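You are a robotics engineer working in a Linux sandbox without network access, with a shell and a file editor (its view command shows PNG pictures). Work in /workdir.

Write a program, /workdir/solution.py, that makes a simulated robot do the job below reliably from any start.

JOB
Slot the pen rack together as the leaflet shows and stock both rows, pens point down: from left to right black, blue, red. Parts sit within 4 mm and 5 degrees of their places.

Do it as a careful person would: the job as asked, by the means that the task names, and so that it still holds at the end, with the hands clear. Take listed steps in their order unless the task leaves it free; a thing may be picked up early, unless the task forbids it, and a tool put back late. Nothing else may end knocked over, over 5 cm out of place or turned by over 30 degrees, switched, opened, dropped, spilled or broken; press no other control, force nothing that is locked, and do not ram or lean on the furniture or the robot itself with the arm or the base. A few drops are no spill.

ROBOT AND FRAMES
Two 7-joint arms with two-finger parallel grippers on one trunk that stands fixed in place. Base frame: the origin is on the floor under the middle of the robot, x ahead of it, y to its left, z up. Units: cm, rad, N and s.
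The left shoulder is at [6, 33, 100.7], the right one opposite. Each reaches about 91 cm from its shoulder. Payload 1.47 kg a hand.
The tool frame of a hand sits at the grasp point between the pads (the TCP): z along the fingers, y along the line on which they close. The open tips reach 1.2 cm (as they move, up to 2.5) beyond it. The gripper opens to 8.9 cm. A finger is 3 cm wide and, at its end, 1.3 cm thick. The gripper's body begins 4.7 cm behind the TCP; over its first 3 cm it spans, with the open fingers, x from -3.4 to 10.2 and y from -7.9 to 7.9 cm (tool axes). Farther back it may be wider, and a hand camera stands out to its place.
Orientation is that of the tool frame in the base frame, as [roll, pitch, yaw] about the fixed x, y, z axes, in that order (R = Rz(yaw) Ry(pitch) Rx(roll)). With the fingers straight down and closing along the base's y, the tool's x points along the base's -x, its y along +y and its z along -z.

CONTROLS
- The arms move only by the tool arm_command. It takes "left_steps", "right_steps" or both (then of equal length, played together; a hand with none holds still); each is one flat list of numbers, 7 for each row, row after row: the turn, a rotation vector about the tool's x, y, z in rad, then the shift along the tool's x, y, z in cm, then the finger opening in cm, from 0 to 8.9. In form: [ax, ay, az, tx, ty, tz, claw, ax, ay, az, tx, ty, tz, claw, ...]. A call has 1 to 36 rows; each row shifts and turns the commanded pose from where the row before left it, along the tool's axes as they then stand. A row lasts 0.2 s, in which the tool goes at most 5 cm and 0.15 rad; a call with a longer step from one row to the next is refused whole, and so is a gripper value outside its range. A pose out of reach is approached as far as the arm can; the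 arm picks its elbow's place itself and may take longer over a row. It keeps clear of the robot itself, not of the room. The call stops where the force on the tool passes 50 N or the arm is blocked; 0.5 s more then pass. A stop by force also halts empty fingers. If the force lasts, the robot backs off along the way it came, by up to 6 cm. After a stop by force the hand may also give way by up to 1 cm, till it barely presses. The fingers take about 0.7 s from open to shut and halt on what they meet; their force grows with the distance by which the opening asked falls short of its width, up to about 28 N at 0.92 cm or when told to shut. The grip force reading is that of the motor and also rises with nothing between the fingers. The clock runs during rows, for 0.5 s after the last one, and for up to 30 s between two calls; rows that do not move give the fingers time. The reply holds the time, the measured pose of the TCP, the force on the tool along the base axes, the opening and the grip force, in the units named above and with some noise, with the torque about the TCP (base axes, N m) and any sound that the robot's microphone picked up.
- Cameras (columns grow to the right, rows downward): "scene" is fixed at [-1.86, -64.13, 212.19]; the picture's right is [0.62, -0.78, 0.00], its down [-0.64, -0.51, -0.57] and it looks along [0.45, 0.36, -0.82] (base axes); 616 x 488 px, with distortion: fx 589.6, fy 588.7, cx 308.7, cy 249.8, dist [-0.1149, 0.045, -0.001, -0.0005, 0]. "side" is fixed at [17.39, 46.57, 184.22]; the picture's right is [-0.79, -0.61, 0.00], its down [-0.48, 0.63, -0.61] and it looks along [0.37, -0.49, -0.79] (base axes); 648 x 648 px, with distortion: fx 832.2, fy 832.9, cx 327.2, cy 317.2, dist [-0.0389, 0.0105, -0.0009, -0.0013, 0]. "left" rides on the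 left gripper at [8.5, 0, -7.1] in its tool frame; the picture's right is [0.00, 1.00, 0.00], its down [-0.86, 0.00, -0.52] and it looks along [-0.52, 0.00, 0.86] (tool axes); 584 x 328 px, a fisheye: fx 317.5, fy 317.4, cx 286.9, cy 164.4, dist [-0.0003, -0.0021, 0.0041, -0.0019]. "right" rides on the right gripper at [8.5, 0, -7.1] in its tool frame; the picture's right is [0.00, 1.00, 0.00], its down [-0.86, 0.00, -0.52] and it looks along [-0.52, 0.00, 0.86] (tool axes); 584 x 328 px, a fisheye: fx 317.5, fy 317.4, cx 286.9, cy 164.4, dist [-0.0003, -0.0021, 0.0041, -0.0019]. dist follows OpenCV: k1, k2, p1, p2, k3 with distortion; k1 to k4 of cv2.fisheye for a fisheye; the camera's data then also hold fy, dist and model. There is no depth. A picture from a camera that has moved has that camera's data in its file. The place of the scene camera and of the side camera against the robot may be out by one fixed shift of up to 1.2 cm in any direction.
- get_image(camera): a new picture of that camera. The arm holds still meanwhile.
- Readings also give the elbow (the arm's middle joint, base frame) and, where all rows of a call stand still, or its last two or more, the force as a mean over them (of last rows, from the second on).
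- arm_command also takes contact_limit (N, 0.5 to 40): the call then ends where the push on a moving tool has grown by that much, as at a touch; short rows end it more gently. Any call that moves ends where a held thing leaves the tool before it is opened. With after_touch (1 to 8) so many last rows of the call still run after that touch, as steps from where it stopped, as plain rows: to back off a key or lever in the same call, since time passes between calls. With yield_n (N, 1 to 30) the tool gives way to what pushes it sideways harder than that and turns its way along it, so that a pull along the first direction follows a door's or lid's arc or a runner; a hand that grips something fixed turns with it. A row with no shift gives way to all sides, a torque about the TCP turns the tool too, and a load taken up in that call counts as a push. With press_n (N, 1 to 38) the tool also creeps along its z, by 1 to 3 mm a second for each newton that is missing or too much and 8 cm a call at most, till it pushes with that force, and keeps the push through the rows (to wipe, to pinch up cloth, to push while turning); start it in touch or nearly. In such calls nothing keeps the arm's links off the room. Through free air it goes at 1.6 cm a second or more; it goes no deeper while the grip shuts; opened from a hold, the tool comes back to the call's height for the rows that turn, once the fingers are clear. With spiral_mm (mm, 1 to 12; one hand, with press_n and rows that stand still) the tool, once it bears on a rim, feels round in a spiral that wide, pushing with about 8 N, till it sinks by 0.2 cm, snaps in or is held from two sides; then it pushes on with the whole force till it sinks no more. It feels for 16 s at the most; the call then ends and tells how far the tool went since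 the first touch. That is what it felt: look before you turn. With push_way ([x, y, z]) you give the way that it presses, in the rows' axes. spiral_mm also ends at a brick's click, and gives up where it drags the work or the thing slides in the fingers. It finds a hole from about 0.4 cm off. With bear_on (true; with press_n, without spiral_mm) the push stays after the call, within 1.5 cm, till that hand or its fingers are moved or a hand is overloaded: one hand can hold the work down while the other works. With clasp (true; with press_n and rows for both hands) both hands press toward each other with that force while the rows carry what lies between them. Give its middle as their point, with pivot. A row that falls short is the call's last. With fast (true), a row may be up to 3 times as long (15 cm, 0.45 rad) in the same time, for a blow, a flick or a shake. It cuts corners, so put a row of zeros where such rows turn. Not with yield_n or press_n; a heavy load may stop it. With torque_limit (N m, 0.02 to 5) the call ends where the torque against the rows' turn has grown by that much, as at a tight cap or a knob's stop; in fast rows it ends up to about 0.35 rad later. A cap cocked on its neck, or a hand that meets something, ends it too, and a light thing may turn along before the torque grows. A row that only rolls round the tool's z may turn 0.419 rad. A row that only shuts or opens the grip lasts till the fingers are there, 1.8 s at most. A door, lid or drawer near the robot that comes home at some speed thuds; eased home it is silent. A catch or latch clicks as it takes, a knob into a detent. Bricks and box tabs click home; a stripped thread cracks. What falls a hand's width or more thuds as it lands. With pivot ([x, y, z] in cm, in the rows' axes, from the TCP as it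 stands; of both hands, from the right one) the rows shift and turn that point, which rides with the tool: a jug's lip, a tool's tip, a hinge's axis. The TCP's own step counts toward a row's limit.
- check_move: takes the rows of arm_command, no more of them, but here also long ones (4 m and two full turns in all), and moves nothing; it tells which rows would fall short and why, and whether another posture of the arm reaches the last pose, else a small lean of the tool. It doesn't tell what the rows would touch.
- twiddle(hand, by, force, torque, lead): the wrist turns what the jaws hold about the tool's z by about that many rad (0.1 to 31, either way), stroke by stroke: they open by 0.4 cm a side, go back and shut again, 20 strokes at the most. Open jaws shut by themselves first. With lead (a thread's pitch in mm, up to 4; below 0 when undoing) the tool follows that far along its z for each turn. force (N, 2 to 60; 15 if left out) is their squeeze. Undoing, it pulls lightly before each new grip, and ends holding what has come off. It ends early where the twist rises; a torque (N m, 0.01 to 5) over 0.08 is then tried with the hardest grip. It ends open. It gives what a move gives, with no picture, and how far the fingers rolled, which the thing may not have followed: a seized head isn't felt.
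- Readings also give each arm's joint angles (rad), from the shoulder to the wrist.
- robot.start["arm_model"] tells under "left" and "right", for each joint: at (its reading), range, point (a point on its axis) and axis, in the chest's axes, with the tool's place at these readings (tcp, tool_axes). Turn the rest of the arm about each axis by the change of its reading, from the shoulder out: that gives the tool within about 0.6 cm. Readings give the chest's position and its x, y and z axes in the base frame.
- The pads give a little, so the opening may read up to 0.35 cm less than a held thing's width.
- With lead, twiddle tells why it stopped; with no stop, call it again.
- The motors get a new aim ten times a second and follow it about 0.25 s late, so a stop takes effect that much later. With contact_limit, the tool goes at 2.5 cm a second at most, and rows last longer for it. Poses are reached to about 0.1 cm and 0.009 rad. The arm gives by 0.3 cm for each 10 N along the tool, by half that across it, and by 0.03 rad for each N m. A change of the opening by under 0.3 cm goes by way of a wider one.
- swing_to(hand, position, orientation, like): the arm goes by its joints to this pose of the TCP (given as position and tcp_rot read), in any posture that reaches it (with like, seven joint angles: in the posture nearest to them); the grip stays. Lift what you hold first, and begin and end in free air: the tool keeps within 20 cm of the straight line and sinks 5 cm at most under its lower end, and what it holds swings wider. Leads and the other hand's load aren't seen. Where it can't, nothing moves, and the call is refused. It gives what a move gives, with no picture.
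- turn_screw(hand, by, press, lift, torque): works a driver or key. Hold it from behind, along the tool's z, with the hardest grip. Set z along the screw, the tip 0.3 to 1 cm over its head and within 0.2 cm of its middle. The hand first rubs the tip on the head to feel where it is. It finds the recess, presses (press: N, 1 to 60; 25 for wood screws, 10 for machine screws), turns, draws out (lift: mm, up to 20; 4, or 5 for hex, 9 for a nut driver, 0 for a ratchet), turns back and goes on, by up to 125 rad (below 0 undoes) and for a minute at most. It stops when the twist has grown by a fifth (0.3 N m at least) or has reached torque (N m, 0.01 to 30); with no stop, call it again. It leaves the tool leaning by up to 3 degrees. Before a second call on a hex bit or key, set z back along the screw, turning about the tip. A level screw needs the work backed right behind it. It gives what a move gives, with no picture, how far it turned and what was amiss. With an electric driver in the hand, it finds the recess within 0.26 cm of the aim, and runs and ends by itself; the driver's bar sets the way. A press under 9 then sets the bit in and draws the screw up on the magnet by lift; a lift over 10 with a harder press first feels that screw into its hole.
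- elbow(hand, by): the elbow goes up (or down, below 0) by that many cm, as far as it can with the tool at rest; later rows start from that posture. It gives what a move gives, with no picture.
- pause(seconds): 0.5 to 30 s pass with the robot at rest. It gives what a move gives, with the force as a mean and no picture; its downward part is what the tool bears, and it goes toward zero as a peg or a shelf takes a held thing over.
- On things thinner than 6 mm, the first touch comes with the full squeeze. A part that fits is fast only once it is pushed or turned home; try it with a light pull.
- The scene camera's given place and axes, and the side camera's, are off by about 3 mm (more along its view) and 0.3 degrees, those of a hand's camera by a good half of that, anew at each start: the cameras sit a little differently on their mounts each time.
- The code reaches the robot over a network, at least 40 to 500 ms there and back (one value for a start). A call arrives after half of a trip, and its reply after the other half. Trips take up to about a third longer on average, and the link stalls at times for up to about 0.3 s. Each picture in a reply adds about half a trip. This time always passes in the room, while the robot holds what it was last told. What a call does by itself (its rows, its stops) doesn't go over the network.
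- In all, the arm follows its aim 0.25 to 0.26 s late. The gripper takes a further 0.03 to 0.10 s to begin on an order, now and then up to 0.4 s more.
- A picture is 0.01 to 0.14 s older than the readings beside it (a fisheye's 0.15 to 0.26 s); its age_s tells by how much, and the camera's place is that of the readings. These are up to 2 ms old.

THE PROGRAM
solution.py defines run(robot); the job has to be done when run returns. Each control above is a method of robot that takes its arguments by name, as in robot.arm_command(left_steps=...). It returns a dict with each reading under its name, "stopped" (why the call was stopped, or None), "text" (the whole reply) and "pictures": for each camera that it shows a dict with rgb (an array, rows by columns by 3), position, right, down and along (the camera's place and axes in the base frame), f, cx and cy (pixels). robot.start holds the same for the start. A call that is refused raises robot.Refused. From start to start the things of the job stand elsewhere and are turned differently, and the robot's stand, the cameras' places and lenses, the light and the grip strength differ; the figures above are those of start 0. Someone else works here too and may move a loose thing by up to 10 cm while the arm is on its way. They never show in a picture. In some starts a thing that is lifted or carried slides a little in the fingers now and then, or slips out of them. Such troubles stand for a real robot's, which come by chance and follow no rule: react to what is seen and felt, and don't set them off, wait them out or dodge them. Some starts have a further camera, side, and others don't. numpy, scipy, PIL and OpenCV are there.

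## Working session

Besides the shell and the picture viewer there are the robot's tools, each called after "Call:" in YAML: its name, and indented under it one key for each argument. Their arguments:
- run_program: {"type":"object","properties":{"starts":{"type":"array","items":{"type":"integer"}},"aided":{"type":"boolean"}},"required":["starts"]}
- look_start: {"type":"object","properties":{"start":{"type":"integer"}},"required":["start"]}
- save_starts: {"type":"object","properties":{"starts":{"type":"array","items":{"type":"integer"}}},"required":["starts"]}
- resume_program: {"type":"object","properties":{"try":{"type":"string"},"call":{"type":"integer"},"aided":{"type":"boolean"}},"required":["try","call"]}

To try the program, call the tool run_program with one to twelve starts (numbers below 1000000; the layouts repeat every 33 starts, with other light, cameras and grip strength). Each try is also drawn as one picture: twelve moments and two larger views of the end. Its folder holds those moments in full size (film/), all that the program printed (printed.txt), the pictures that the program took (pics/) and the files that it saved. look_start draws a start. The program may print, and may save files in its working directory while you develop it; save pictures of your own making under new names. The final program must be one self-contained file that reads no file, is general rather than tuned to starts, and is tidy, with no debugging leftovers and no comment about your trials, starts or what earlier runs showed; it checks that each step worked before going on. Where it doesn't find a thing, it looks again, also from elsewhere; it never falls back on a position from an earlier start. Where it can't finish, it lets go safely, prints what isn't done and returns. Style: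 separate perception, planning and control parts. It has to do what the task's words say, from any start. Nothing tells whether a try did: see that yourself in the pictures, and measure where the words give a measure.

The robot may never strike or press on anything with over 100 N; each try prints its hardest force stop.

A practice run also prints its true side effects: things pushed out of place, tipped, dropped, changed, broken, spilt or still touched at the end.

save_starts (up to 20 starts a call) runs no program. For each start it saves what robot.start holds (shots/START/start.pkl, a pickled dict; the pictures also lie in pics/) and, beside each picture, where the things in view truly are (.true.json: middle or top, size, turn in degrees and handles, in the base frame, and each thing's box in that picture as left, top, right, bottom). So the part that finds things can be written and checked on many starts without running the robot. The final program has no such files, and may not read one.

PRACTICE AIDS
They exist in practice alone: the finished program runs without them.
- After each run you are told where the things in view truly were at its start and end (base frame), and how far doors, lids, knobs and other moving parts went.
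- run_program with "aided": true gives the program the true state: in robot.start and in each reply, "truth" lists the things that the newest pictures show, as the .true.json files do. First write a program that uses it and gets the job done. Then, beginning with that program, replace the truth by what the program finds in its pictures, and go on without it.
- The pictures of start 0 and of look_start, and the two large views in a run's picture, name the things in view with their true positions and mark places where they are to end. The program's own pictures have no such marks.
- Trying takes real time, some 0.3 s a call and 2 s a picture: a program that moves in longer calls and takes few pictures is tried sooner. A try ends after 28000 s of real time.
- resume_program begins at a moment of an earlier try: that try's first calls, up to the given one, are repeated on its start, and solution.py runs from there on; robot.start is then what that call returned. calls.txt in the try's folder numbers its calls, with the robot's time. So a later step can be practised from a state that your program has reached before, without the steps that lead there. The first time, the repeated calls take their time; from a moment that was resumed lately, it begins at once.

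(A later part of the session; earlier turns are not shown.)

```bash
cd /workdir && ls -la . src dev runs | head -120 && wc -l src/* dev/*.py
```

```text
.:
total 96
drwxr-xr-x  9 agent agent  4096 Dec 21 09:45 .
drwxr-xr-x 22 root  root   4096 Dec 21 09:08 ..
drwxr-xr-x  2 agent agent  4096 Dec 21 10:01 dev
drwxr-xr-x  2 agent agent  4096 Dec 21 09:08 pics
drwxr-xr-x 11 agent agent  4096 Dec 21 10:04 runs
drwxr-xr-x 35 agent agent  4096 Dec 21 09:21 shots
-rw-r--r--  1 agent agent 60375 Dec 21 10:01 solution.py
drwxr-xr-x  2 agent agent  4096 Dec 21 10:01 src
drwxr-xr-x  3 agent agent  4096 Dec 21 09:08 start0
drwxr-xr-x  2 agent agent  4096 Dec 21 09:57 v

dev:
total 120
drwxr-xr-x 2 agent agent 4096 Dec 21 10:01 .
drwxr-xr-x 9 agent agent 4096 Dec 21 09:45 ..
-rw-r--r-- 1 agent agent  583 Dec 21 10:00 build.py
-rw-r--r-- 1 agent agent 2179 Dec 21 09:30 cam.py
-rw-r--r-- 1 agent agent 5744 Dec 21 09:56 dims.py
-rw-r--r-- 1 agent agent 2198 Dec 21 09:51 dims2.py
-rw-r--r-- 1 agent agent 1846 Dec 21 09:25 e1.py
-rw-r--r-- 1 agent agent 2851 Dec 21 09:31 e2.py
-rw-r--r-- 1 agent agent  822 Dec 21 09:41 e3.py
-rw-r--r-- 1 agent agent 6673 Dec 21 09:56 geometry0.py
-rw-r--r-- 1 agent agent 2998 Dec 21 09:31 harness.py
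-rw-r--r-- 1 agent agent 2174 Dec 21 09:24 kin.py
-rw-r--r-- 1 agent agent  256 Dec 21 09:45 lib0.py
-rw-r--r-- 1 agent agent 2737 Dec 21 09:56 load.py
-rw-r--r-- 1 agent agent  747 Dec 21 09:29 mont.py
-rw-r--r-- 1 agent agent 2635 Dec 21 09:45 shapes0.py
-rw-r--r-- 1 agent agent 1457 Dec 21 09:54 study.py
-rw-r--r-- 1 agent agent 1957 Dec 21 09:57 study2.py
-rw-r--r-- 1 agent agent 1219 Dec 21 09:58 study3.py
-rw-r--r-- 1 agent agent  932 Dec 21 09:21 summ.py
-rw-r--r-- 1 agent agent  861 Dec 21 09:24 t1.py
-rw-r--r-- 1 agent agent  658 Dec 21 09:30 t2.py
-rw-r--r-- 1 agent agent  747 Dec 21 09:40 t3.py
-rw-r--r-- 1 agent agent 1057 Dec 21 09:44 t4.py
-rw-r--r-- 1 agent agent 2426 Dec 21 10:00 tail.py
-rw-r--r-- 1 agent agent 3030 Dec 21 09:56 vision0.py
-rw-r--r-- 1 agent agent 6124 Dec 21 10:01 x1.py

runs:
total 44
drwxr-xr-x 11 agent agent 4096 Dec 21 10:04 .
drwxr-xr-x  9 agent agent 4096 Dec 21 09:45 ..
drwxr-xr-x  3 agent agent 4096 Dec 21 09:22 003_start7
drwxr-xr-x  4 agent agent 4096 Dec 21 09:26 004_start1
drwxr-xr-x  4 agent agent 4096 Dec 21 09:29 005_start1
drwxr-xr-x  4 agent agent 4096 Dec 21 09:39 006_start1
drwxr-xr-x  4 agent agent 4096 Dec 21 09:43 007_start1
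drwxr-xr-x  4 agent agent 4096 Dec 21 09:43 007_start4
drwxr-xr-x  4 agent agent 4096 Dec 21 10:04 008_start1
drwxr-xr-x  4 agent agent 4096 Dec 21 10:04 008_start13
drwxr-xr-x  4 agent agent 4096 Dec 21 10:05 008_start20

src:
total 80
drwxr-xr-x 2 agent agent 4096 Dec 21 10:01 .
drwxr-xr-x 9 agent agent 4096 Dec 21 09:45 ..
-rw-r--r-- 1 agent agent  452 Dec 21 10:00 00_head.py
-rw-r--r-- 1 agent agent 7019 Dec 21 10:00 10_geometry.py
-rw-r--r-- 1 agent agent 8847 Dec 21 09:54 20_shapes.py
-rw-r--r-- 1 agent agent 9266 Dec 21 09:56 30_vision.py
-rw-r--r-- 1 agent agent 6469 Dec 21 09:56 35_find.py
-rw-r--r-- 1 agent agent 2807 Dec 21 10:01 38_scene.py
-rw-r--r-- 1 agent agent 4102 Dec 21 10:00 40_body.py
-rw-r--r-- 1 agent agent 7602 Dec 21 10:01 45_plan.py
-rw-r--r-- 1 agent agent 5250 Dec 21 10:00 50_control.py
    19 src/00_head.py
   185 src/10_geometry.py
   174 src/20_shapes.py
   172 src/30_vision.py
   119 src/35_find.py
    64 src/38_scene.py
    80 src/40_body.py
   130 src/45_plan.py
   111 src/50_control.py
     9 dev/build.py
    40 dev/cam.py
    92 dev/dims.py
    28 dev/dims2.py
    46 dev/e1.py
    53 dev/e2.py
    21 dev/e3.py
   181 dev/geometry0.py
    54 dev/harness.py
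    43 dev/kin.py
     6 dev/lib0.py
    45 dev/load.py
    13 dev/mont.py
    52 dev/shapes0.py
    23 dev/study.py
    34 dev/study2.py
    24 dev/study3.py
    14 dev/summ.py
    13 dev/t1.py
     9 dev/t2.py
    12 dev/t3.py
    16 dev/t4.py
    48 dev/tail.py
    73 dev/vision0.py
    83 dev/x1.py
  2086 total
```

```bash
cd /workdir && cat src/00_head.py src/10_geometry.py src/20_shapes.py
```

```text
"""Assemble the slot-together pen rack and stock it with pens.

Lengths are in cm, forces in N and angles in degrees unless a name says otherwise.
Poses are 4 x 4 matrices in the robot's base frame.
"""

import itertools
import math

import cv2
import numpy as np
from scipy.sparse.csgraph import dijkstra
from scipy.spatial.transform import Rotation


class Trouble(Exception):
    """A step did not work; the message says what was seen or felt."""


# ======================================================================
# Geometry
# ======================================================================

X, Y, Z = np.eye(3)


def unit(v):
    v = np.asarray(v, float)
    return v / np.maximum(np.linalg.norm(v, axis=-1, keepdims=True), 1e-12)


def turn(vector):
    """Rotation matrix of a rotation vector."""
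    angle = math.sqrt(vector[0] ** 2 + vector[1] ** 2 + vector[2] ** 2)
    if angle < 1e-12:
        return np.eye(3)
    x, y, z = vector[0] / angle, vector[1] / angle, vector[2] / angle
    k = np.array([[0, -z, y], [z, 0, -x], [-y, x, 0]])
    return np.eye(3) + math.sin(angle) * k + (1 - math.cos(angle)) * k @ k


def turn_vector(rotation):
    """Rotation vector of a rotation matrix."""
    skew = np.array([rotation[2, 1] - rotation[1, 2], rotation[0, 2] - rotation[2, 0],
                     rotation[1, 0] - rotation[0, 1]]) / 2
    sine, cosine = math.sqrt(skew @ skew), (np.trace(rotation) - 1) / 2
    if cosine < -0.99:
        return Rotation.from_matrix(rotation).as_rotvec()
    return skew if sine < 1e-9 else skew * math.atan2(sine, cosine) / sine


def pose(rotation=None, position=(0, 0, 0)):
    result = np.eye(4)
    if rotation is not None:
        result[:3, :3] = rotation
    result[:3, 3] = position
    return result


def shift(x=0.0, y=0.0, z=0.0):
    return pose(None, (x, y, z))


def spin(axis, degrees):
    return pose(turn(np.asarray(axis, float) * math.radians(degrees)))


def inverse(frame):
    return pose(frame[:3, :3].T, -frame[:3, :3].T @ frame[:3, 3])


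def moved(frame, offset):
    """The frame shifted along the base axes."""
    return pose(frame[:3, :3], frame[:3, 3] + offset)


def apply(frame, points):
    return np.asarray(points, float) @ frame[:3, :3].T + frame[:3, 3]


def as_frame(twist):
    """Small motion [shift, rotation vector] as a frame."""
    return pose(turn(twist[3:]), twist[:3])


def as_twist(frame):
    return np.concatenate([frame[:3, 3], turn_vector(frame[:3, :3])])


def line(a, b, step, degrees):
    """Poses along the straight way from a to b, both included, at most a step and an angle apart."""
    twist = as_twist(inverse(a) @ b)
    count = max(1, math.ceil(max(np.linalg.norm(twist[:3]) / step, math.degrees(np.linalg.norm(twist[3:])) / degrees)))
    shares = np.linspace(0, 1, count + 1)[:, None]
    rotations = Rotation.from_rotvec(shares * twist[3:]).as_matrix()
    return a @ frames_from(rotations[..., 0], rotations[..., 2], shares * twist[:3])


def gap_between(a, b):
    """Distance in cm and angle in degrees between two poses."""
    twist = as_twist(inverse(a) @ b)
    return np.linalg.norm(twist[:3]), math.degrees(np.linalg.norm(twist[3:]))


def heading(vector):
    return math.degrees(math.atan2(vector[1], vector[0]))


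def slant(vector):
    """Angle in degrees between a direction and straight up."""
    return math.degrees(math.acos(np.clip(unit(vector)[2], -1, 1)))


def wrap(degrees):
    return (degrees + 180) % 360 - 180


def hand_pose(position, azimuth, tilt=0.0, roll=0.0):
    """Tool pose with the fingers down and the camera side toward the azimuth.

    Tilt swings the fingers toward the camera side, roll swings them along the closing line.
    """
    return shift(*position) @ spin(Z, azimuth) @ spin(X, 180) @ spin(Y, tilt) @ spin(X, roll)


class Boxes:
    """A set of oriented boxes, for hiding edges and for clearance checks."""

    def __init__(self, frames=(), halves=()):
        self.frames = np.reshape(np.array(frames, float), (-1, 4, 4))
        self.halves = np.reshape(np.array(halves, float), (-1, 3))

    @classmethod
    def spanning(cls, *spans):
        """Axis-aligned boxes, each given as (x0, x1, y0, y1, z0, z1)."""
        spans = np.reshape(np.array(spans, float), (-1, 3, 2))
        return cls([shift(*middle) for middle in spans.mean(2)], abs(spans[..., 1] - spans[..., 0]) / 2)

    @classmethod
    def joined(cls, sets):
        sets = [cls()] + list(sets)
        return cls(np.concatenate([s.frames for s in sets]), np.concatenate([s.halves for s in sets]))

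    def placed(self, frame):
        return Boxes(frame @ self.frames, self.halves)

    def local(self, points):
        """Points in each box's axes: boxes by points by 3."""
        return (points[None] - self.frames[:, None, :3, 3]) @ self.frames[:, :3, :3]

    def hides(self, points, eye, slack=0.04):
        """Which points have a box between them and the eye."""
        if not len(self.frames) or not len(points):
            return np.zeros(len(points), bool)
        start, end = self.local(points), self.local(eye[None])
        halves = self.halves[:, None] - slack
        outside = (abs(end) > halves).any(2)
        way = end - start
        way[abs(way) < 1e-9] = 1e-9
        low, high = (-halves - start) / way, (halves - start) / way
        enter, leave = np.minimum(low, high).max(2), np.maximum(low, high).min(2)
        return ((enter < leave) & (leave > 0) & (enter < 1) & outside).any(0)

    def grown(self, margin):
        return Boxes(self.frames, self.halves + margin)

    def gaps(self, frames, halves, cap=4.0):
        """For boxes given as frames (..., 4, 4) and halves (..., 3): the room to this set, up to cap."""
        shape = frames.shape[:-2]
        frames, halves = frames.reshape(-1, 4, 4), np.broadcast_to(halves, shape + (3,)).reshape(-1, 3)
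        result = np.full(len(frames), cap)
        if len(self.frames) and len(frames):
            excess = np.maximum(abs(self.local(frames[:, :3, 3])) - self.halves[:, None], 0)
            mine, theirs = np.nonzero(np.linalg.norm(excess, axis=2) < np.linalg.norm(halves, axis=1) + cap)
            np.minimum.at(result, theirs, separation(self.frames[mine], self.halves[mine], frames[theirs], halves[theirs]))
        return result.reshape(shape)


def separation(frames_a, a, frames_b, b):
    """Widest gap between paired boxes with halves a and b along a separating axis; below 0 they overlap."""
    back = frames_a[:, :3, :3].transpose(0, 2, 1)
    r = back @ frames_b[:, :3, :3]
    t = back @ (frames_b[:, :3, 3:] - frames_a[:, :3, 3:])
    size, a, b = abs(r), a[:, :, None], b[:, None, :]
    faces_a = abs(t) - a - (size * b).sum(2, keepdims=True)
    faces_b = abs((r * t).sum(1, keepdims=True)) - b - (size * a).sum(1, keepdims=True)
    i, j = [1, 2, 0], [2, 0, 1]
    edges = (abs(t[:, j] * r[:, i] - t[:, i] * r[:, j]) - a[:, i] * size[:, j] - a[:, j] * size[:, i]
             - b[:, :, i] * size[:, :, j] - b[:, :, j] * size[:, :, i] - 1e-4) / np.sqrt(1.0001 - r * r)
    return np.maximum(np.maximum(faces_a.max((1, 2)), faces_b.max((1, 2))), edges.max((1, 2)))


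def frames_from(x_axes, z_axes, positions):
    """A stack of poses from stacks of axes and positions."""
    frames = np.zeros((len(positions), 4, 4))
    frames[:, :3] = np.stack([x_axes, np.cross(z_axes, x_axes), z_axes, positions], -1)
    frames[:, 3, 3] = 1
    return frames


def dot(a, b):
    return (a * b).sum(-1, keepdims=True)


# ======================================================================
# The things: their shapes, and where they belong in the rack
# ======================================================================

class Shape:
    """A rigid thing in its own axes: boxes that fill it and samples along its edges.

    Each sample has the direction of its edge, the normals of the broad and of the narrow face
    that meet there, and the way across the narrow face to the edge on its other side.
    """

    def __init__(self, colour, *spans, spacing=0.45):
        self.colour, self.boxes, self.spacing = colour, Boxes.spanning(*spans), spacing
        self.points, self.along, self.broad, self.narrow, self.across = (np.zeros((0, 3)) for _ in range(5))

    def add_edge(self, a, b, broad, narrow, depth):
        a, b = np.array(a, float), np.array(b, float)
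        length = np.linalg.norm(b - a)
        end = min(0.25, length / 2)
        count = int((length - 2 * end) / self.spacing) + 1
        spots = np.linspace(end, length - end, count) if count > 1 else np.array([length / 2])
        direction = (b - a) / length
        self.points = np.vstack([self.points, a + spots[:, None] * direction])
        for name, value in (("along", direction), ("broad", broad), ("narrow", narrow),
                            ("across", -depth * np.asarray(broad))):
            setattr(self, name, np.vstack([getattr(self, name), np.tile(value, (count, 1))]))

    def add_rim(self, corners, normal, depth, hole=False):
        """A closed outline on a broad face; its walls reach depth behind that face."""
        corners = np.array(corners, float)
        following = np.roll(corners, -1, 0)
        sense = np.sign(np.cross(corners, following).sum(0) @ normal) * (-1 if hole else 1)
        for a, b in zip(corners, following):
            self.add_edge(a, b, normal, sense * np.cross(unit(b - a), normal), depth)

    def add_block(self, x0, x1, y0, y1, z0, z1):
        """Top rim and upright edges of a block."""
        corners = [(x0, y0, z1), (x1, y0, z1), (x1, y1, z1), (x0, y1, z1)]
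        self.add_rim(corners, Z, z1 - z0)
        for x, y, _ in corners:
            self.add_edge((x, y, z0), (x, y, z1), X * np.sign(2 * x - x0 - x1), Y * np.sign(2 * y - y0 - y1), x1 - x0)

    def add_sheet(self, corners, normal, holes=()):
        """Both rims of a flat part and of its holes; corners lie in its middle plane."""
        for side in (normal, -normal):
            self.add_rim(np.array(corners) + side * SHEET / 2, side, SHEET)
            for hole in holes:
                self.add_rim(np.array(hole) + side * SHEET / 2, side, SHEET, hole=True)

    def edges(self, eye):
        """Edge samples turned to the eye: points, directions, whether they are contours, and the way across
        the narrow face where that face shows."""
        ray = eye - self.points
        broad, narrow = dot(self.broad, ray)[:, 0] > 0, dot(self.narrow, ray)[:, 0] > 0
        shown = broad | narrow
        return self.points[shown], self.along[shown], (broad != narrow)[shown], (self.across * narrow[:, None])[shown]


class RoundShape:
    """A turned thing along its z axis, given as (height, radius) pairs, with heights where its colour changes."""

    def __init__(self, profile, bands, *spans):
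        heights, radii = np.array(profile, float).T
        self.boxes = Boxes.spanning(*spans)
        self.heights = np.arange(heights[0] + 0.3, heights[-1] - 0.2, 0.3)
        self.radii = np.interp(self.heights, heights, radii)
        self.bands = np.repeat(np.array(bands, float), 3, 0)

    def edges(self, eye):
        near = unit([eye[0], eye[1], 0])
        side = np.cross(Z, near)
        flanks = [self.heights[:, None] * Z + sign * self.radii[:, None] * side for sign in (1, -1)]
        arc = np.tile([-0.35, 0, 0.35], len(self.bands) // 3)[:, None]
        rings = self.bands[:, :1] * Z + self.bands[:, 1:] * (np.cos(arc) * near + np.sin(arc) * side)
        points = np.vstack(flanks + [rings])
        along = np.vstack([np.tile(Z, (2 * len(self.heights), 1)), np.cos(arc) * side - np.sin(arc) * near])
        return points, along, np.ones(len(points), bool), np.zeros_like(points)


def centred(x, y, length, width, z):
    return [(x + sx * length / 2, y + sy * width / 2, z) for sx, sy in ((-1, -1), (1, -1), (1, 1), (-1, 1))]


SHEET = 0.5                                  # thickness of all flat parts
SLAB_TOP, STEP_TOP, GROOVE_FLOOR = 2.0, 5.4, 0.6
GROOVE_Y, GROOVE_LENGTH = 6.61, 13.02
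SIDE_LENGTH, SIDE_HEIGHT = 12.9, 12.4
ROW_X = (-3.95, 1.65)                        # front row, back row
SHOULDER_Z = (5.45, 8.87)                    # where the plates rest on a side panel
TAB_LENGTH, TAB_HEIGHT = 1.6, 1.0
COLUMN_Y = (3.6, 0.0, -3.6)                  # left to right, seen from the front
HOLE, POCKET_DEPTH = 1.46, 1.0
FORK_X, FORK_FLOOR, NOTCH_DEPTH = 4.96, 10.35, 2.0
PLATE_WIDTH, PLATE_LENGTH = 3.8, 16.6
HEADER_LENGTH, HEADER_HEIGHT = 17.6, 12.5
PEN_LENGTH = 14.2
COLOURS = ("black", "blue", "red")


def base_shape():
    slab, step = (-7.55, 7.55, -8.5, 8.5, 0, SLAB_TOP), (-0.54, 3.83, -5.8, 5.8, SLAB_TOP, STEP_TOP)
    shape = Shape("white", slab, step)
    shape.add_block(*slab)
    shape.add_block(*step)
    for y in (GROOVE_Y, -GROOVE_Y):
        shape.add_rim(centred(0, y, GROOVE_LENGTH, 0.62, SLAB_TOP), Z, SLAB_TOP - GROOVE_FLOOR, hole=True)
    for (x, z), y in itertools.product(zip(ROW_X, (SLAB_TOP, STEP_TOP)), COLUMN_Y):
        shape.add_rim(centred(x, y, HOLE, HOLE, z), Z, POCKET_DEPTH, hole=True)
    return shape


def side_shape():
    """Origin in the middle of the bottom edge, x toward the fork."""
    end, half, (low, high) = SIDE_LENGTH / 2, SHEET / 2, SHOULDER_Z
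    tabs = [(x - TAB_LENGTH / 2, x + TAB_LENGTH / 2, z, z + TAB_HEIGHT) for x, z in zip(ROW_X, SHOULDER_Z)]
    prongs = [(3.85, FORK_X - 0.31, FORK_FLOOR, SIDE_HEIGHT), (FORK_X + 0.31, end, FORK_FLOOR, SIDE_HEIGHT)]
    pieces = [(-end, end, 0, low), (-0.85, end, low, high), (3.85, end, high, FORK_FLOOR)] + tabs + prongs
    shape = Shape("white", *[(x0, x1, -half, half, z0, z1) for x0, x1, z0, z1 in pieces], spacing=0.35)

    def over(x0, x1, z0, z1):
        return [(x0, z0), (x0, z1), (x1, z1), (x1, z0)]

    outline = ([(-end, 0), (-end, low)] + over(*tabs[0]) + [(-1.66, low), (-0.83, high)] + over(*tabs[1])
               + [(3.85, high)] + over(*prongs[0])[1:] + over(*prongs[1])[:3] + [(end, 0)])
    shape.add_sheet([(x, 0, z) for x, z in outline], Y)
    return shape


def plate_shape():
    """Origin in the very middle, y along its length."""
    x, y, z = PLATE_WIDTH / 2, PLATE_LENGTH / 2, SHEET / 2
    shape = Shape("white", (-x, x, -y, y, -z, z), spacing=0.35)
    holes = [centred(0, at, HOLE, HOLE, 0) for at in COLUMN_Y] + [centred(0, at, 1.72, 0.62, 0) for at in (GROOVE_Y, -GROOVE_Y)]
    shape.add_sheet(centred(0, 0, PLATE_WIDTH, PLATE_LENGTH, 0), Z, holes)
    return shape


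def header_shape():
    """Origin in the middle of the bottom edge, x toward its back."""
    end, top, half = HEADER_LENGTH / 2, HEADER_HEIGHT, SHEET / 2
    shape = Shape("white", (-half, half, -end, end, 0, top))
    inner, outer = GROOVE_Y - 0.32, GROOVE_Y + 0.32
    left = [(inner, 0), (inner, NOTCH_DEPTH), (outer, NOTCH_DEPTH), (outer, 0), (end, 0),
            (end, top - 0.7), (end - 0.25, top - 0.25), (end - 0.7, top)]
    shape.add_sheet([(0, y, z) for y, z in left + [(-y, z) for y, z in reversed(left)]], X)
    return shape


def block_shape(depth, width, height):
    span = (-depth / 2, depth / 2, -width / 2, width / 2, 0, height)
    shape = Shape("wood", span)
    shape.add_block(*span)
    return shape


BASE, SIDE, PLATE, HEADER = base_shape(), side_shape(), plate_shape(), header_shape()
HOLDER, PEN_BLOCK = block_shape(12.5, 20.0, 2.0), block_shape(9.0, 12.5, 5.0)
PEN = RoundShape([(0, 0.1), (1.5, 0.48), (12.9, 0.5), (13.1, 0.3), (PEN_LENGTH, 0.3)],
                 [(4.4, 0.5), (7.5, 0.5), (13.0, 0.4)], (-0.55, 0.55, -0.55, 0.55, 0, PEN_LENGTH))
LEAFLET = Shape("white")                     # origin in the middle of its front foot, x toward its back
LEAFLET.boxes = Boxes([spin(Y, 25) @ shift(1, 0, 15)], [(1.5, 21.5, 15.5)])

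# Places in the axes of the base, whose x runs from its front to its back.
SIDE_SEATS = [shift(0, y, GROOVE_FLOOR) for y in (GROOVE_Y, -GROOVE_Y)]
PLATE_SEATS = [shift(x, 0, GROOVE_FLOOR + z + SHEET / 2) for x, z in zip(ROW_X, SHOULDER_Z)]
HEADER_SEAT = shift(FORK_X, 0, GROOVE_FLOOR + FORK_FLOOR - NOTCH_DEPTH)
PEN_SEATS = [[shift(x, y, z - POCKET_DEPTH) for y in COLUMN_Y] for x, z in zip(ROW_X, (SLAB_TOP, STEP_TOP))]

# Places in the axes of the panel holder and of the pen block.
HOLDER_SLOTS = [shift(x, 0, 0.6) for x in (-4.5, 0.0, 4.5)]
BLOCK_HOLES = [shift(x, y, 0.6) for x in (-2.4, 2.4) for y in (4.2, 0.0, -4.2)]
REST_HEIGHT = 1.2
```

```bash
cd /workdir && cat src/30_vision.py
```

```text
# ======================================================================
# Perception: pictures and model fitting
# ======================================================================

LABELS = {"table": 0, "white": 1, "wood": 2}
PIXEL_NOISE = 0.5                            # of one edge sample, allowing for errors that neighbours share
MOUNT_SPREAD = np.array([0.2, 0.2, 0.3, 0.003, 0.003, 0.003])


def camera_pose(picture):
    axes = np.column_stack([picture["right"], picture["down"], picture["along"]])
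    return pose(Rotation.from_matrix(axes).as_matrix(), picture["position"])


class Camera:
    """A lens, and how the camera has been found to sit against its given pose."""

    def __init__(self, picture):
        self.focal = np.array([picture["f"], picture.get("fy", picture["f"])])
        self.centre = np.array([picture["cx"], picture["cy"]])
        self.size = np.array(np.shape(picture["rgb"])[1::-1])
        self.fisheye = picture.get("model") == "fisheye"
        self.dist = np.concatenate([np.ravel(picture.get("dist", [])), np.zeros(5)])
        self.error = np.eye(4)

    def project(self, local):
        x, y, z, k = local[..., 0], local[..., 1], local[..., 2], self.dist
        if self.fisheye:
            radius = np.hypot(x, y) + 1e-12
            angle = np.minimum(np.arctan2(radius, z), 1.4)
            a2 = angle * angle
            scale = angle * (1 + a2 * (k[0] + a2 * (k[1] + a2 * (k[2] + a2 * k[3])))) / radius
            u, v = x * scale, y * scale
        else:
            x, y = x / np.maximum(z, 1e-3), y / np.maximum(z, 1e-3)
            r2 = np.minimum(x * x + y * y, 1.0)
            scale = 1 + r2 * (k[0] + r2 * (k[1] + r2 * k[4]))
            u = x * scale + 2 * k[2] * x * y + k[3] * (r2 + 2 * x * x)
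            v = y * scale + k[2] * (r2 + 2 * y * y) + 2 * k[3] * x * y
        return np.stack([u, v], -1) * self.focal + self.centre


class View:
    """A camera at one place, with the robot's parts that block its sight, and the picture if one was taken."""

    def __init__(self, camera, given, blocked, rgb=None):
        self.camera, self.given, self.blocked = camera, given, blocked
        self.image = None if rgb is None else cv2.GaussianBlur(np.asarray(rgb, np.float32), (0, 0), 0.6)

    @property
    def pose(self):
        return self.given @ self.camera.error

    def project(self, points):
        frame = self.pose
        return self.camera.project((points - frame[:3, 3]) @ frame[:3, :3])

    def sees(self, points, others):
        """Which points lie in the picture with nothing before them."""
        pixels = self.project(points)
        result = ((pixels >= 4) & (pixels <= self.camera.size - 5)).all(-1)
        result[result] = ~Boxes.joined([others, self.blocked]).hides(points[result], self.pose[:3, 3])
        return result

    def colours(self, pixels):
        """Colours at pixel positions given in an array of shape (n, m, 2)."""
        return cv2.remap(self.image, pixels.astype(np.float32), None, cv2.INTER_LINEAR, borderMode=cv2.BORDER_REPLICATE)


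def label(colours):
    """How much each colour looks like the green table, a white part or wood, from 0 to 1."""
    red, green, blue = np.moveaxis(np.log(colours + 4), -1, 0)
    greenish = np.clip((green - (red + blue) / 2 - 0.05) / 0.08, 0, 1)
    warm, cold = np.clip((red - blue - 0.25) / 0.2, 0, 1), np.clip((blue - red - 0.3) / 0.2, 0, 1)
    bright = np.clip((colours[..., 1] - 45) / 30, 0, 1)
    wood = warm * (green - red > -0.75) * np.clip((colours[..., 0] - 25) / 20, 0, 1)
    return np.stack([greenish * (1 - warm) * (1 - cold), (1 - greenish) * (1 - warm) * (1 - cold) * bright, wood], -1)


class Outline:
    """The edge samples of a thing that one view can measure, and where the picture really has them."""

    def __init__(self, view, shape, frame, others, stride=1):
        self.view = view
        eye = apply(inverse(frame), view.pose[:3, 3])
        points, along, contour, across = (values[::stride] for values in shape.edges(eye))
        hiding = Boxes.joined([others, shape.boxes.placed(frame)]) if isinstance(shape, Shape) else others
        seen = view.sees(apply(frame, points), hiding)
        points, along, contour, across = points[seen], along[seen], contour[seen], across[seen]
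        pixels, ahead, beside = view.project(apply(frame, np.stack([points, points + 0.1 * along, points + across])))
        tangent = unit(ahead - pixels)
        normal = tangent[:, ::-1] * [1, -1]
        width = abs(dot(beside - pixels, normal))[:, 0]
        blurred = (width > 0.6) & (width < 4)           # two edges too close to tell apart
        keep = (contour | ~blurred) & (np.linalg.norm(ahead - pixels, axis=1) > 0.25)
        self.points, self.pixels, self.tangent, self.normal = points[keep], pixels[keep], tangent[keep], normal[keep]
        self.weight = np.where(blurred, 0.15, np.where(contour, 1.0, 0.6))[keep]
        self.found = np.ones(len(self.points), bool)

    def search(self, reach):
        """Move each sample to the best edge of its direction within reach pixels."""
        if not len(self.points):
            return self
        steps = np.arange(-reach - 1, reach + 1.01, 0.25)
        line = self.pixels[:, None] + steps[:, None] * self.normal[:, None]
        before, middle, after = (self.view.colours(line + k * self.tangent[:, None]) for k in (-1, 0, 1))
        profile = (before + middle + after) / 3
        strength = np.linalg.norm(profile[:, 4:] - profile[:, :-4], axis=2)
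        crosswise = np.linalg.norm(after - before, axis=2)[:, 3:-3] / 2
        inner, steps = strength[:, 1:-1], steps[2:-2]
        peak = (inner >= strength[:, 2:]) & (inner > strength[:, :-2]) & (inner > np.maximum(9, 1.8 * crosswise))
        merit = np.where(peak, np.sqrt(inner) * np.exp(-1.1 * (steps[1:-1] / reach) ** 2), 0)
        rough = steps[merit.argmax(1) + 1]
        mass = np.exp(-0.5 * (steps - rough[:, None]) ** 2) * strength ** 2
        fine = (mass * steps).sum(1) / np.maximum(mass.sum(1), 1e-9)
        self.pixels = self.pixels + (rough + np.clip(1.5 * (fine - rough), -0.4, 0.4))[:, None] * self.normal
        self.found = merit.max(1) > 0
        return self

    def linearise(self, frame):
        """World points, their misses in pixels across the edge, and how these change as the points shift."""
        world = apply(frame, self.points)
        pixels = self.view.project(world + np.vstack([np.zeros(3), 0.01 * np.eye(3)])[:, None])
        return world, dot(pixels[0] - self.pixels, self.normal)[:, 0], dot(pixels[1:] - pixels[0], self.normal)[..., 0].T / 0.01


def twist_slopes(world, slopes, axes):
    """Slopes against a small motion of the points in the given axes."""
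    local = slopes @ axes[:3, :3]
    return np.hstack([local, np.cross(apply(inverse(axes), world), local)])


class Fit:
    """The pose at which a shape's edges best meet those in the pictures.

    The pose may leave the guess by about the spread: shifts in cm and turns in rad, in the given axes.
    Cameras listed as free have their mounts corrected along with it.
    """

    def __init__(self, shape, guess, views, spread, others=Boxes(), axes=None, reaches=(6, 3, 2), start=None, free=()):
        axes = guess if axes is None else axes
        prior = np.concatenate([spread] + [MOUNT_SPREAD] * len(free)) ** -2.0
        state = np.concatenate([np.zeros(6) if start is None else start] + [as_twist(camera.error) for camera in free])
        self.frame = axes @ as_frame(state[:6]) @ inverse(axes) @ guess
        for reach in reaches:
            outlines = [Outline(view, shape, self.frame, others).search(reach) for view in views]
            for scale in (reach / 2, reach / 4, max(0.4, reach / 6)):
                self.information, pull, self.misses = np.diag(prior), prior * state, []
                for outline in outlines:
                    world, misses, slopes = outline.linearise(self.frame)
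                    rows = np.hstack([twist_slopes(world, slopes, axes @ as_frame(state[:6]))]
                                     + [-twist_slopes(world, slopes, outline.view.pose) * (camera is outline.view.camera)
                                        for camera in free])
                    weights = outline.weight * outline.found / (1 + (misses / scale) ** 2) / PIXEL_NOISE ** 2
                    self.information = self.information + rows.T @ (rows * weights[:, None])
                    pull = pull + rows.T @ (weights * misses)
                    self.misses.append(misses)
                state = state - np.linalg.solve(self.information, pull)
                self.frame = axes @ as_frame(state[:6]) @ inverse(axes) @ guess
                for index, camera in enumerate(free, 1):
                    camera.error = as_frame(state[6 * index:6 * index + 6])
        self.outlines = outlines
        self.counts = np.array([len(outline.points) for outline in outlines])
        self.hits = np.array([(outline.found & (abs(misses) < np.where(outline.weight < 0.5, 1.6, 0.9))).sum()
                              for outline, misses in zip(outlines, self.misses)])
        self.support = self.hits.sum() / (self.counts.sum() + 5.0)


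def best_of(fits):
    return max(fits, key=lambda fit: fit.support, default=None)
```

```bash
cd /workdir && cat src/35_find.py src/38_scene.py
```

```text
# ======================================================================
# Perception: finding the things on the table
# ======================================================================

TABLE_Z = 74.0
WORK_AREA = ((42.0, 108.0), (-56.0, 64.0))
CELL = 0.5
STANDING = np.array([1.5, 1.5, 0.03, 0.002, 0.002, 0.15])        # how far a guess of a thing on the table may be out
SLOTTED = np.array([0.15, 0.3, 0.05, 0.004, 0.05, 0.02])         # the same for a panel in a slot along y
IN_HOLE = np.array([0.12, 0.12, 0.1, 0.03, 0.03, 1e-4])          # the same for a pen in a hole


def plan_maps(views, colour, height):
    """Two maps of the level plane at a height: how much it looks like the colour, and whether it does in all views."""
    xs, ys = (np.arange(low, high, CELL) for low, high in WORK_AREA)
    grid = np.stack(np.meshgrid(xs, ys, [height], indexing="ij"), -1)[:, :, 0]
    total, count, always = np.zeros(grid.shape[:2]), np.zeros(grid.shape[:2]), np.ones(grid.shape[:2])
    for view in views:
        seen = view.sees(grid.reshape(-1, 3), Boxes()).reshape(grid.shape[:2])
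        labels = label(view.colours(view.project(grid)))
        total += seen * (labels[..., LABELS[colour]] - labels[..., LABELS["table"]])
        count += seen
        always = np.where(seen, np.minimum(always, labels[..., LABELS[colour]]), always)
    return grid, (total / np.maximum(count, 1)).astype(np.float32), np.where(count > 0, always, 0.5).astype(np.float32)


def spot(views, colour, depth, width, height, count, yaws=range(-90, 90, 4), open_back=False):
    """Likely places, best first, of a level rectangle of one colour with something else around it."""
    grid, alike, always = plan_maps(views, colour, height)
    span = int((math.hypot(depth, width) / 2 + 2.5) / CELL)
    offsets = np.stack(np.meshgrid(*[np.arange(-span, span + 1) * CELL] * 2, [0], indexing="ij"), -1)[:, :, 0]
    scores = []
    for yaw in yaws:
        local = offsets @ spin(Z, yaw)[:3, :3]
        outside = np.maximum(abs(local[..., 0]) - depth / 2, abs(local[..., 1]) - width / 2)
        inside = np.clip(0.5 - outside / CELL, 0, 1).astype(np.float32)
        ring = ((outside > 0.3) & (outside < 1.8) & ~(open_back & (local[..., 0] > depth / 2))).astype(np.float32)
        scores.append(cv2.filter2D(alike, -1, inside / inside.sum()) - 1.5 * cv2.filter2D(always, -1, ring / ring.sum()))
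    best, which, places = np.max(scores, 0), np.argmax(scores, 0), []
    for _ in range(count):
        at = np.unravel_index(best.argmax(), best.shape)
        places.append(shift(grid[at][0], grid[at][1], TABLE_Z) @ spin(Z, yaws[which[at]]))
        best[np.linalg.norm(grid - grid[at], axis=2) < 3.0] = -np.inf
    return places


def find_base(views, others):
    guesses = spot(views, "white", 15.1, 17.0, TABLE_Z + SLAB_TOP, 3)
    return best_of(Fit(BASE, guess @ spin(Z, yaw), views, STANDING, others, reaches=(9, 5, 3, 2))
                   for guess in guesses for yaw in (0, 90, 180, 270))


def find_block(shape, views, others):
    """The panel holder or the pen block."""
    depth, width, height = 2 * shape.boxes.halves[0]
    return best_of(Fit(shape, guess, views, STANDING, others, reaches=(9, 5, 3, 2))
                   for guess in spot(views, "wood", depth, width, TABLE_Z + height, 4))


def find_plates(views, others, heights=(REST_HEIGHT,)):
    """Fits of a hole plate lying level, best first, each at another place."""
    fits = [Fit(PLATE, moved(guess, (height + SHEET / 2) * Z), views, STANDING, others, reaches=(7, 4, 2.5, 2))
            for height in heights for guess in spot(views, "white", PLATE_WIDTH, PLATE_LENGTH, TABLE_Z + height + SHEET, 8)]
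    return distinct(fits, 3.0)


def find_leaflet(views):
    """Rough pose of the leaflet, from the pale strip where it meets the table."""
    return spot(views, "white", 4.0, 42.0, TABLE_Z, 1, range(-46, 47, 2), open_back=True)[0] @ shift(-2.0, 0, 0)


def distinct(fits, distance):
    kept = []
    for fit in sorted(fits, key=lambda fit: -fit.support):
        if all(gap_between(fit.frame, other.frame)[0] > distance for other in kept):
            kept.append(fit)
    return kept


def find_panels(holder, views, others):
    """For each slot of the holder, the shape and fit of the panel that suits it best."""
    found = [None] * len(HOLDER_SLOTS)
    for _ in range(2):
        for index, slot in enumerate(HOLDER_SLOTS):
            hiding = Boxes.joined([others, HOLDER.boxes.placed(holder)]
                                  + [entry[0].boxes.placed(entry[1].frame) for at, entry in enumerate(found)
                                     if entry and at != index and entry[1].support > 0.4])
            found[index] = max(((shape, Fit(shape, holder @ slot @ spin(Z, yaw), views, SLOTTED, hiding, holder @ slot,
                                            start=np.array([0, 0, 0, 0, lean, 0])))
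                                for shape, yaw in ((SIDE, 90), (SIDE, -90), (HEADER, 0)) for lean in (-0.05, 0, 0.05)),
                               key=lambda entry: entry[1].support)
    return found


def print_faces_front(header, views, others):
    """Whether the blue band shows on the front of the header (1), on its back (-1) or is not seen (0)."""
    votes = 0.0
    for side in (-1, 1):
        band = apply(header, [(side * 0.3, y, z) for y in np.arange(-7.5, 7.6, 0.5) for z in (10.0, 10.6, 11.2)])
        for view in views:
            seen = view.sees(band, Boxes.joined([others, HEADER.boxes.placed(header)]))
            if seen.any():
                red, _, blue = view.colours(view.project(band[seen])[None])[0].T
                votes -= side * ((blue > 1.4 * red).sum() - 0.15 * seen.sum())
    return int(np.sign(votes)) if abs(votes) > 5 else 0


def pen_colour(pen, views, others):
    """Colour of the barrel of a pen at this pose, or None if no pen shows there."""
    barrel = apply(pen, np.arange(8.2, 12.4, 0.2)[:, None] * Z)
    votes = dict.fromkeys(COLOURS + (None,), 0)
    for view in views:
        seen = view.sees(barrel, others)
        for red, green, blue in view.colours(view.project(barrel[seen])[None])[0] + 4 if seen.any() else ():
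            dark = max(red, green, blue) < 75 and max(red, green, blue) < 1.35 * min(red, green, blue)
            votes["red" if red > 1.9 * green else "blue" if blue > 1.45 * max(red, green) else "black" if dark else None] += 1
    return max(votes, key=votes.get) if sum(votes.values()) >= 8 else None


# ======================================================================
# Perception: what stands where
# ======================================================================

# The table, and the room to either side in front of it, where shop furniture may stand.
FURNITURE = Boxes.spanning((40, 125, -90, 110, TABLE_Z - 10, TABLE_Z), (-10, 46, 52, 120, 0, 101), (-10, 40, -120, -75, 0, 101))


class Thing:
    """A part or a stand, its pose, and the thing that carries it, if any."""

    def __init__(self, name, shape, frame, carrier=None, colour=None):
        self.name, self.shape, self.frame, self.carrier, self.colour = name, shape, frame, carrier, colour
        self.held = False

    @property
    def boxes(self):
        return self.shape.boxes.placed(self.frame)


class Scene:
    """Everything on the table, as found in pictures from above."""

    def __init__(self, views):
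        self.things = []
        self.leaflet = self.add("leaflet", LEAFLET, find_leaflet(views))
        self.base = self.add("base", BASE, self.required("base", find_base(views, self.boxes())))
        self.holder = self.add("panel holder", HOLDER, self.required("panel holder", find_block(HOLDER, views, self.boxes())))
        self.block = self.add("pen block", PEN_BLOCK, self.required("pen block", find_block(PEN_BLOCK, views, self.boxes())))
        for shape, fit in find_panels(self.holder.frame, views, self.boxes(self.holder)):
            if fit.support > 0.4:
                self.add("header" if shape is HEADER else "side panel", shape, fit.frame, self.holder)
        for fit in find_plates(views, self.boxes())[:2]:
            if fit.support > 0.55:
                self.add("hole plate", PLATE, fit.frame)
        pens = [self.add("pen", PEN, self.block.frame @ hole, self.block) for hole in BLOCK_HOLES]
        for pen in pens:
            pen.frame = Fit(PEN, pen.frame, views, IN_HOLE, self.boxes(pen), reaches=(4, 2)).frame
            pen.colour = pen_colour(pen.frame, views, self.boxes(pen))

    @staticmethod
    def required(name, fit):
        if fit.support < 0.4:
            raise Trouble(f"the {name} is not to be seen")
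        return fit.frame

    def add(self, *description):
        self.things.append(Thing(*description))
        return self.things[-1]

    def of(self, shape):
        return [thing for thing in self.things if thing.shape is shape]

    def boxes(self, *without):
        return Boxes.joined(thing.boxes for thing in self.things if thing not in without)

    def relocate(self, thing, frame):
        """Give a thing a new pose; what it carries goes along."""
        change = frame @ inverse(thing.frame)
        for other in self.things:
            if other is thing or other.carrier is thing:
                other.frame = change @ other.frame
```

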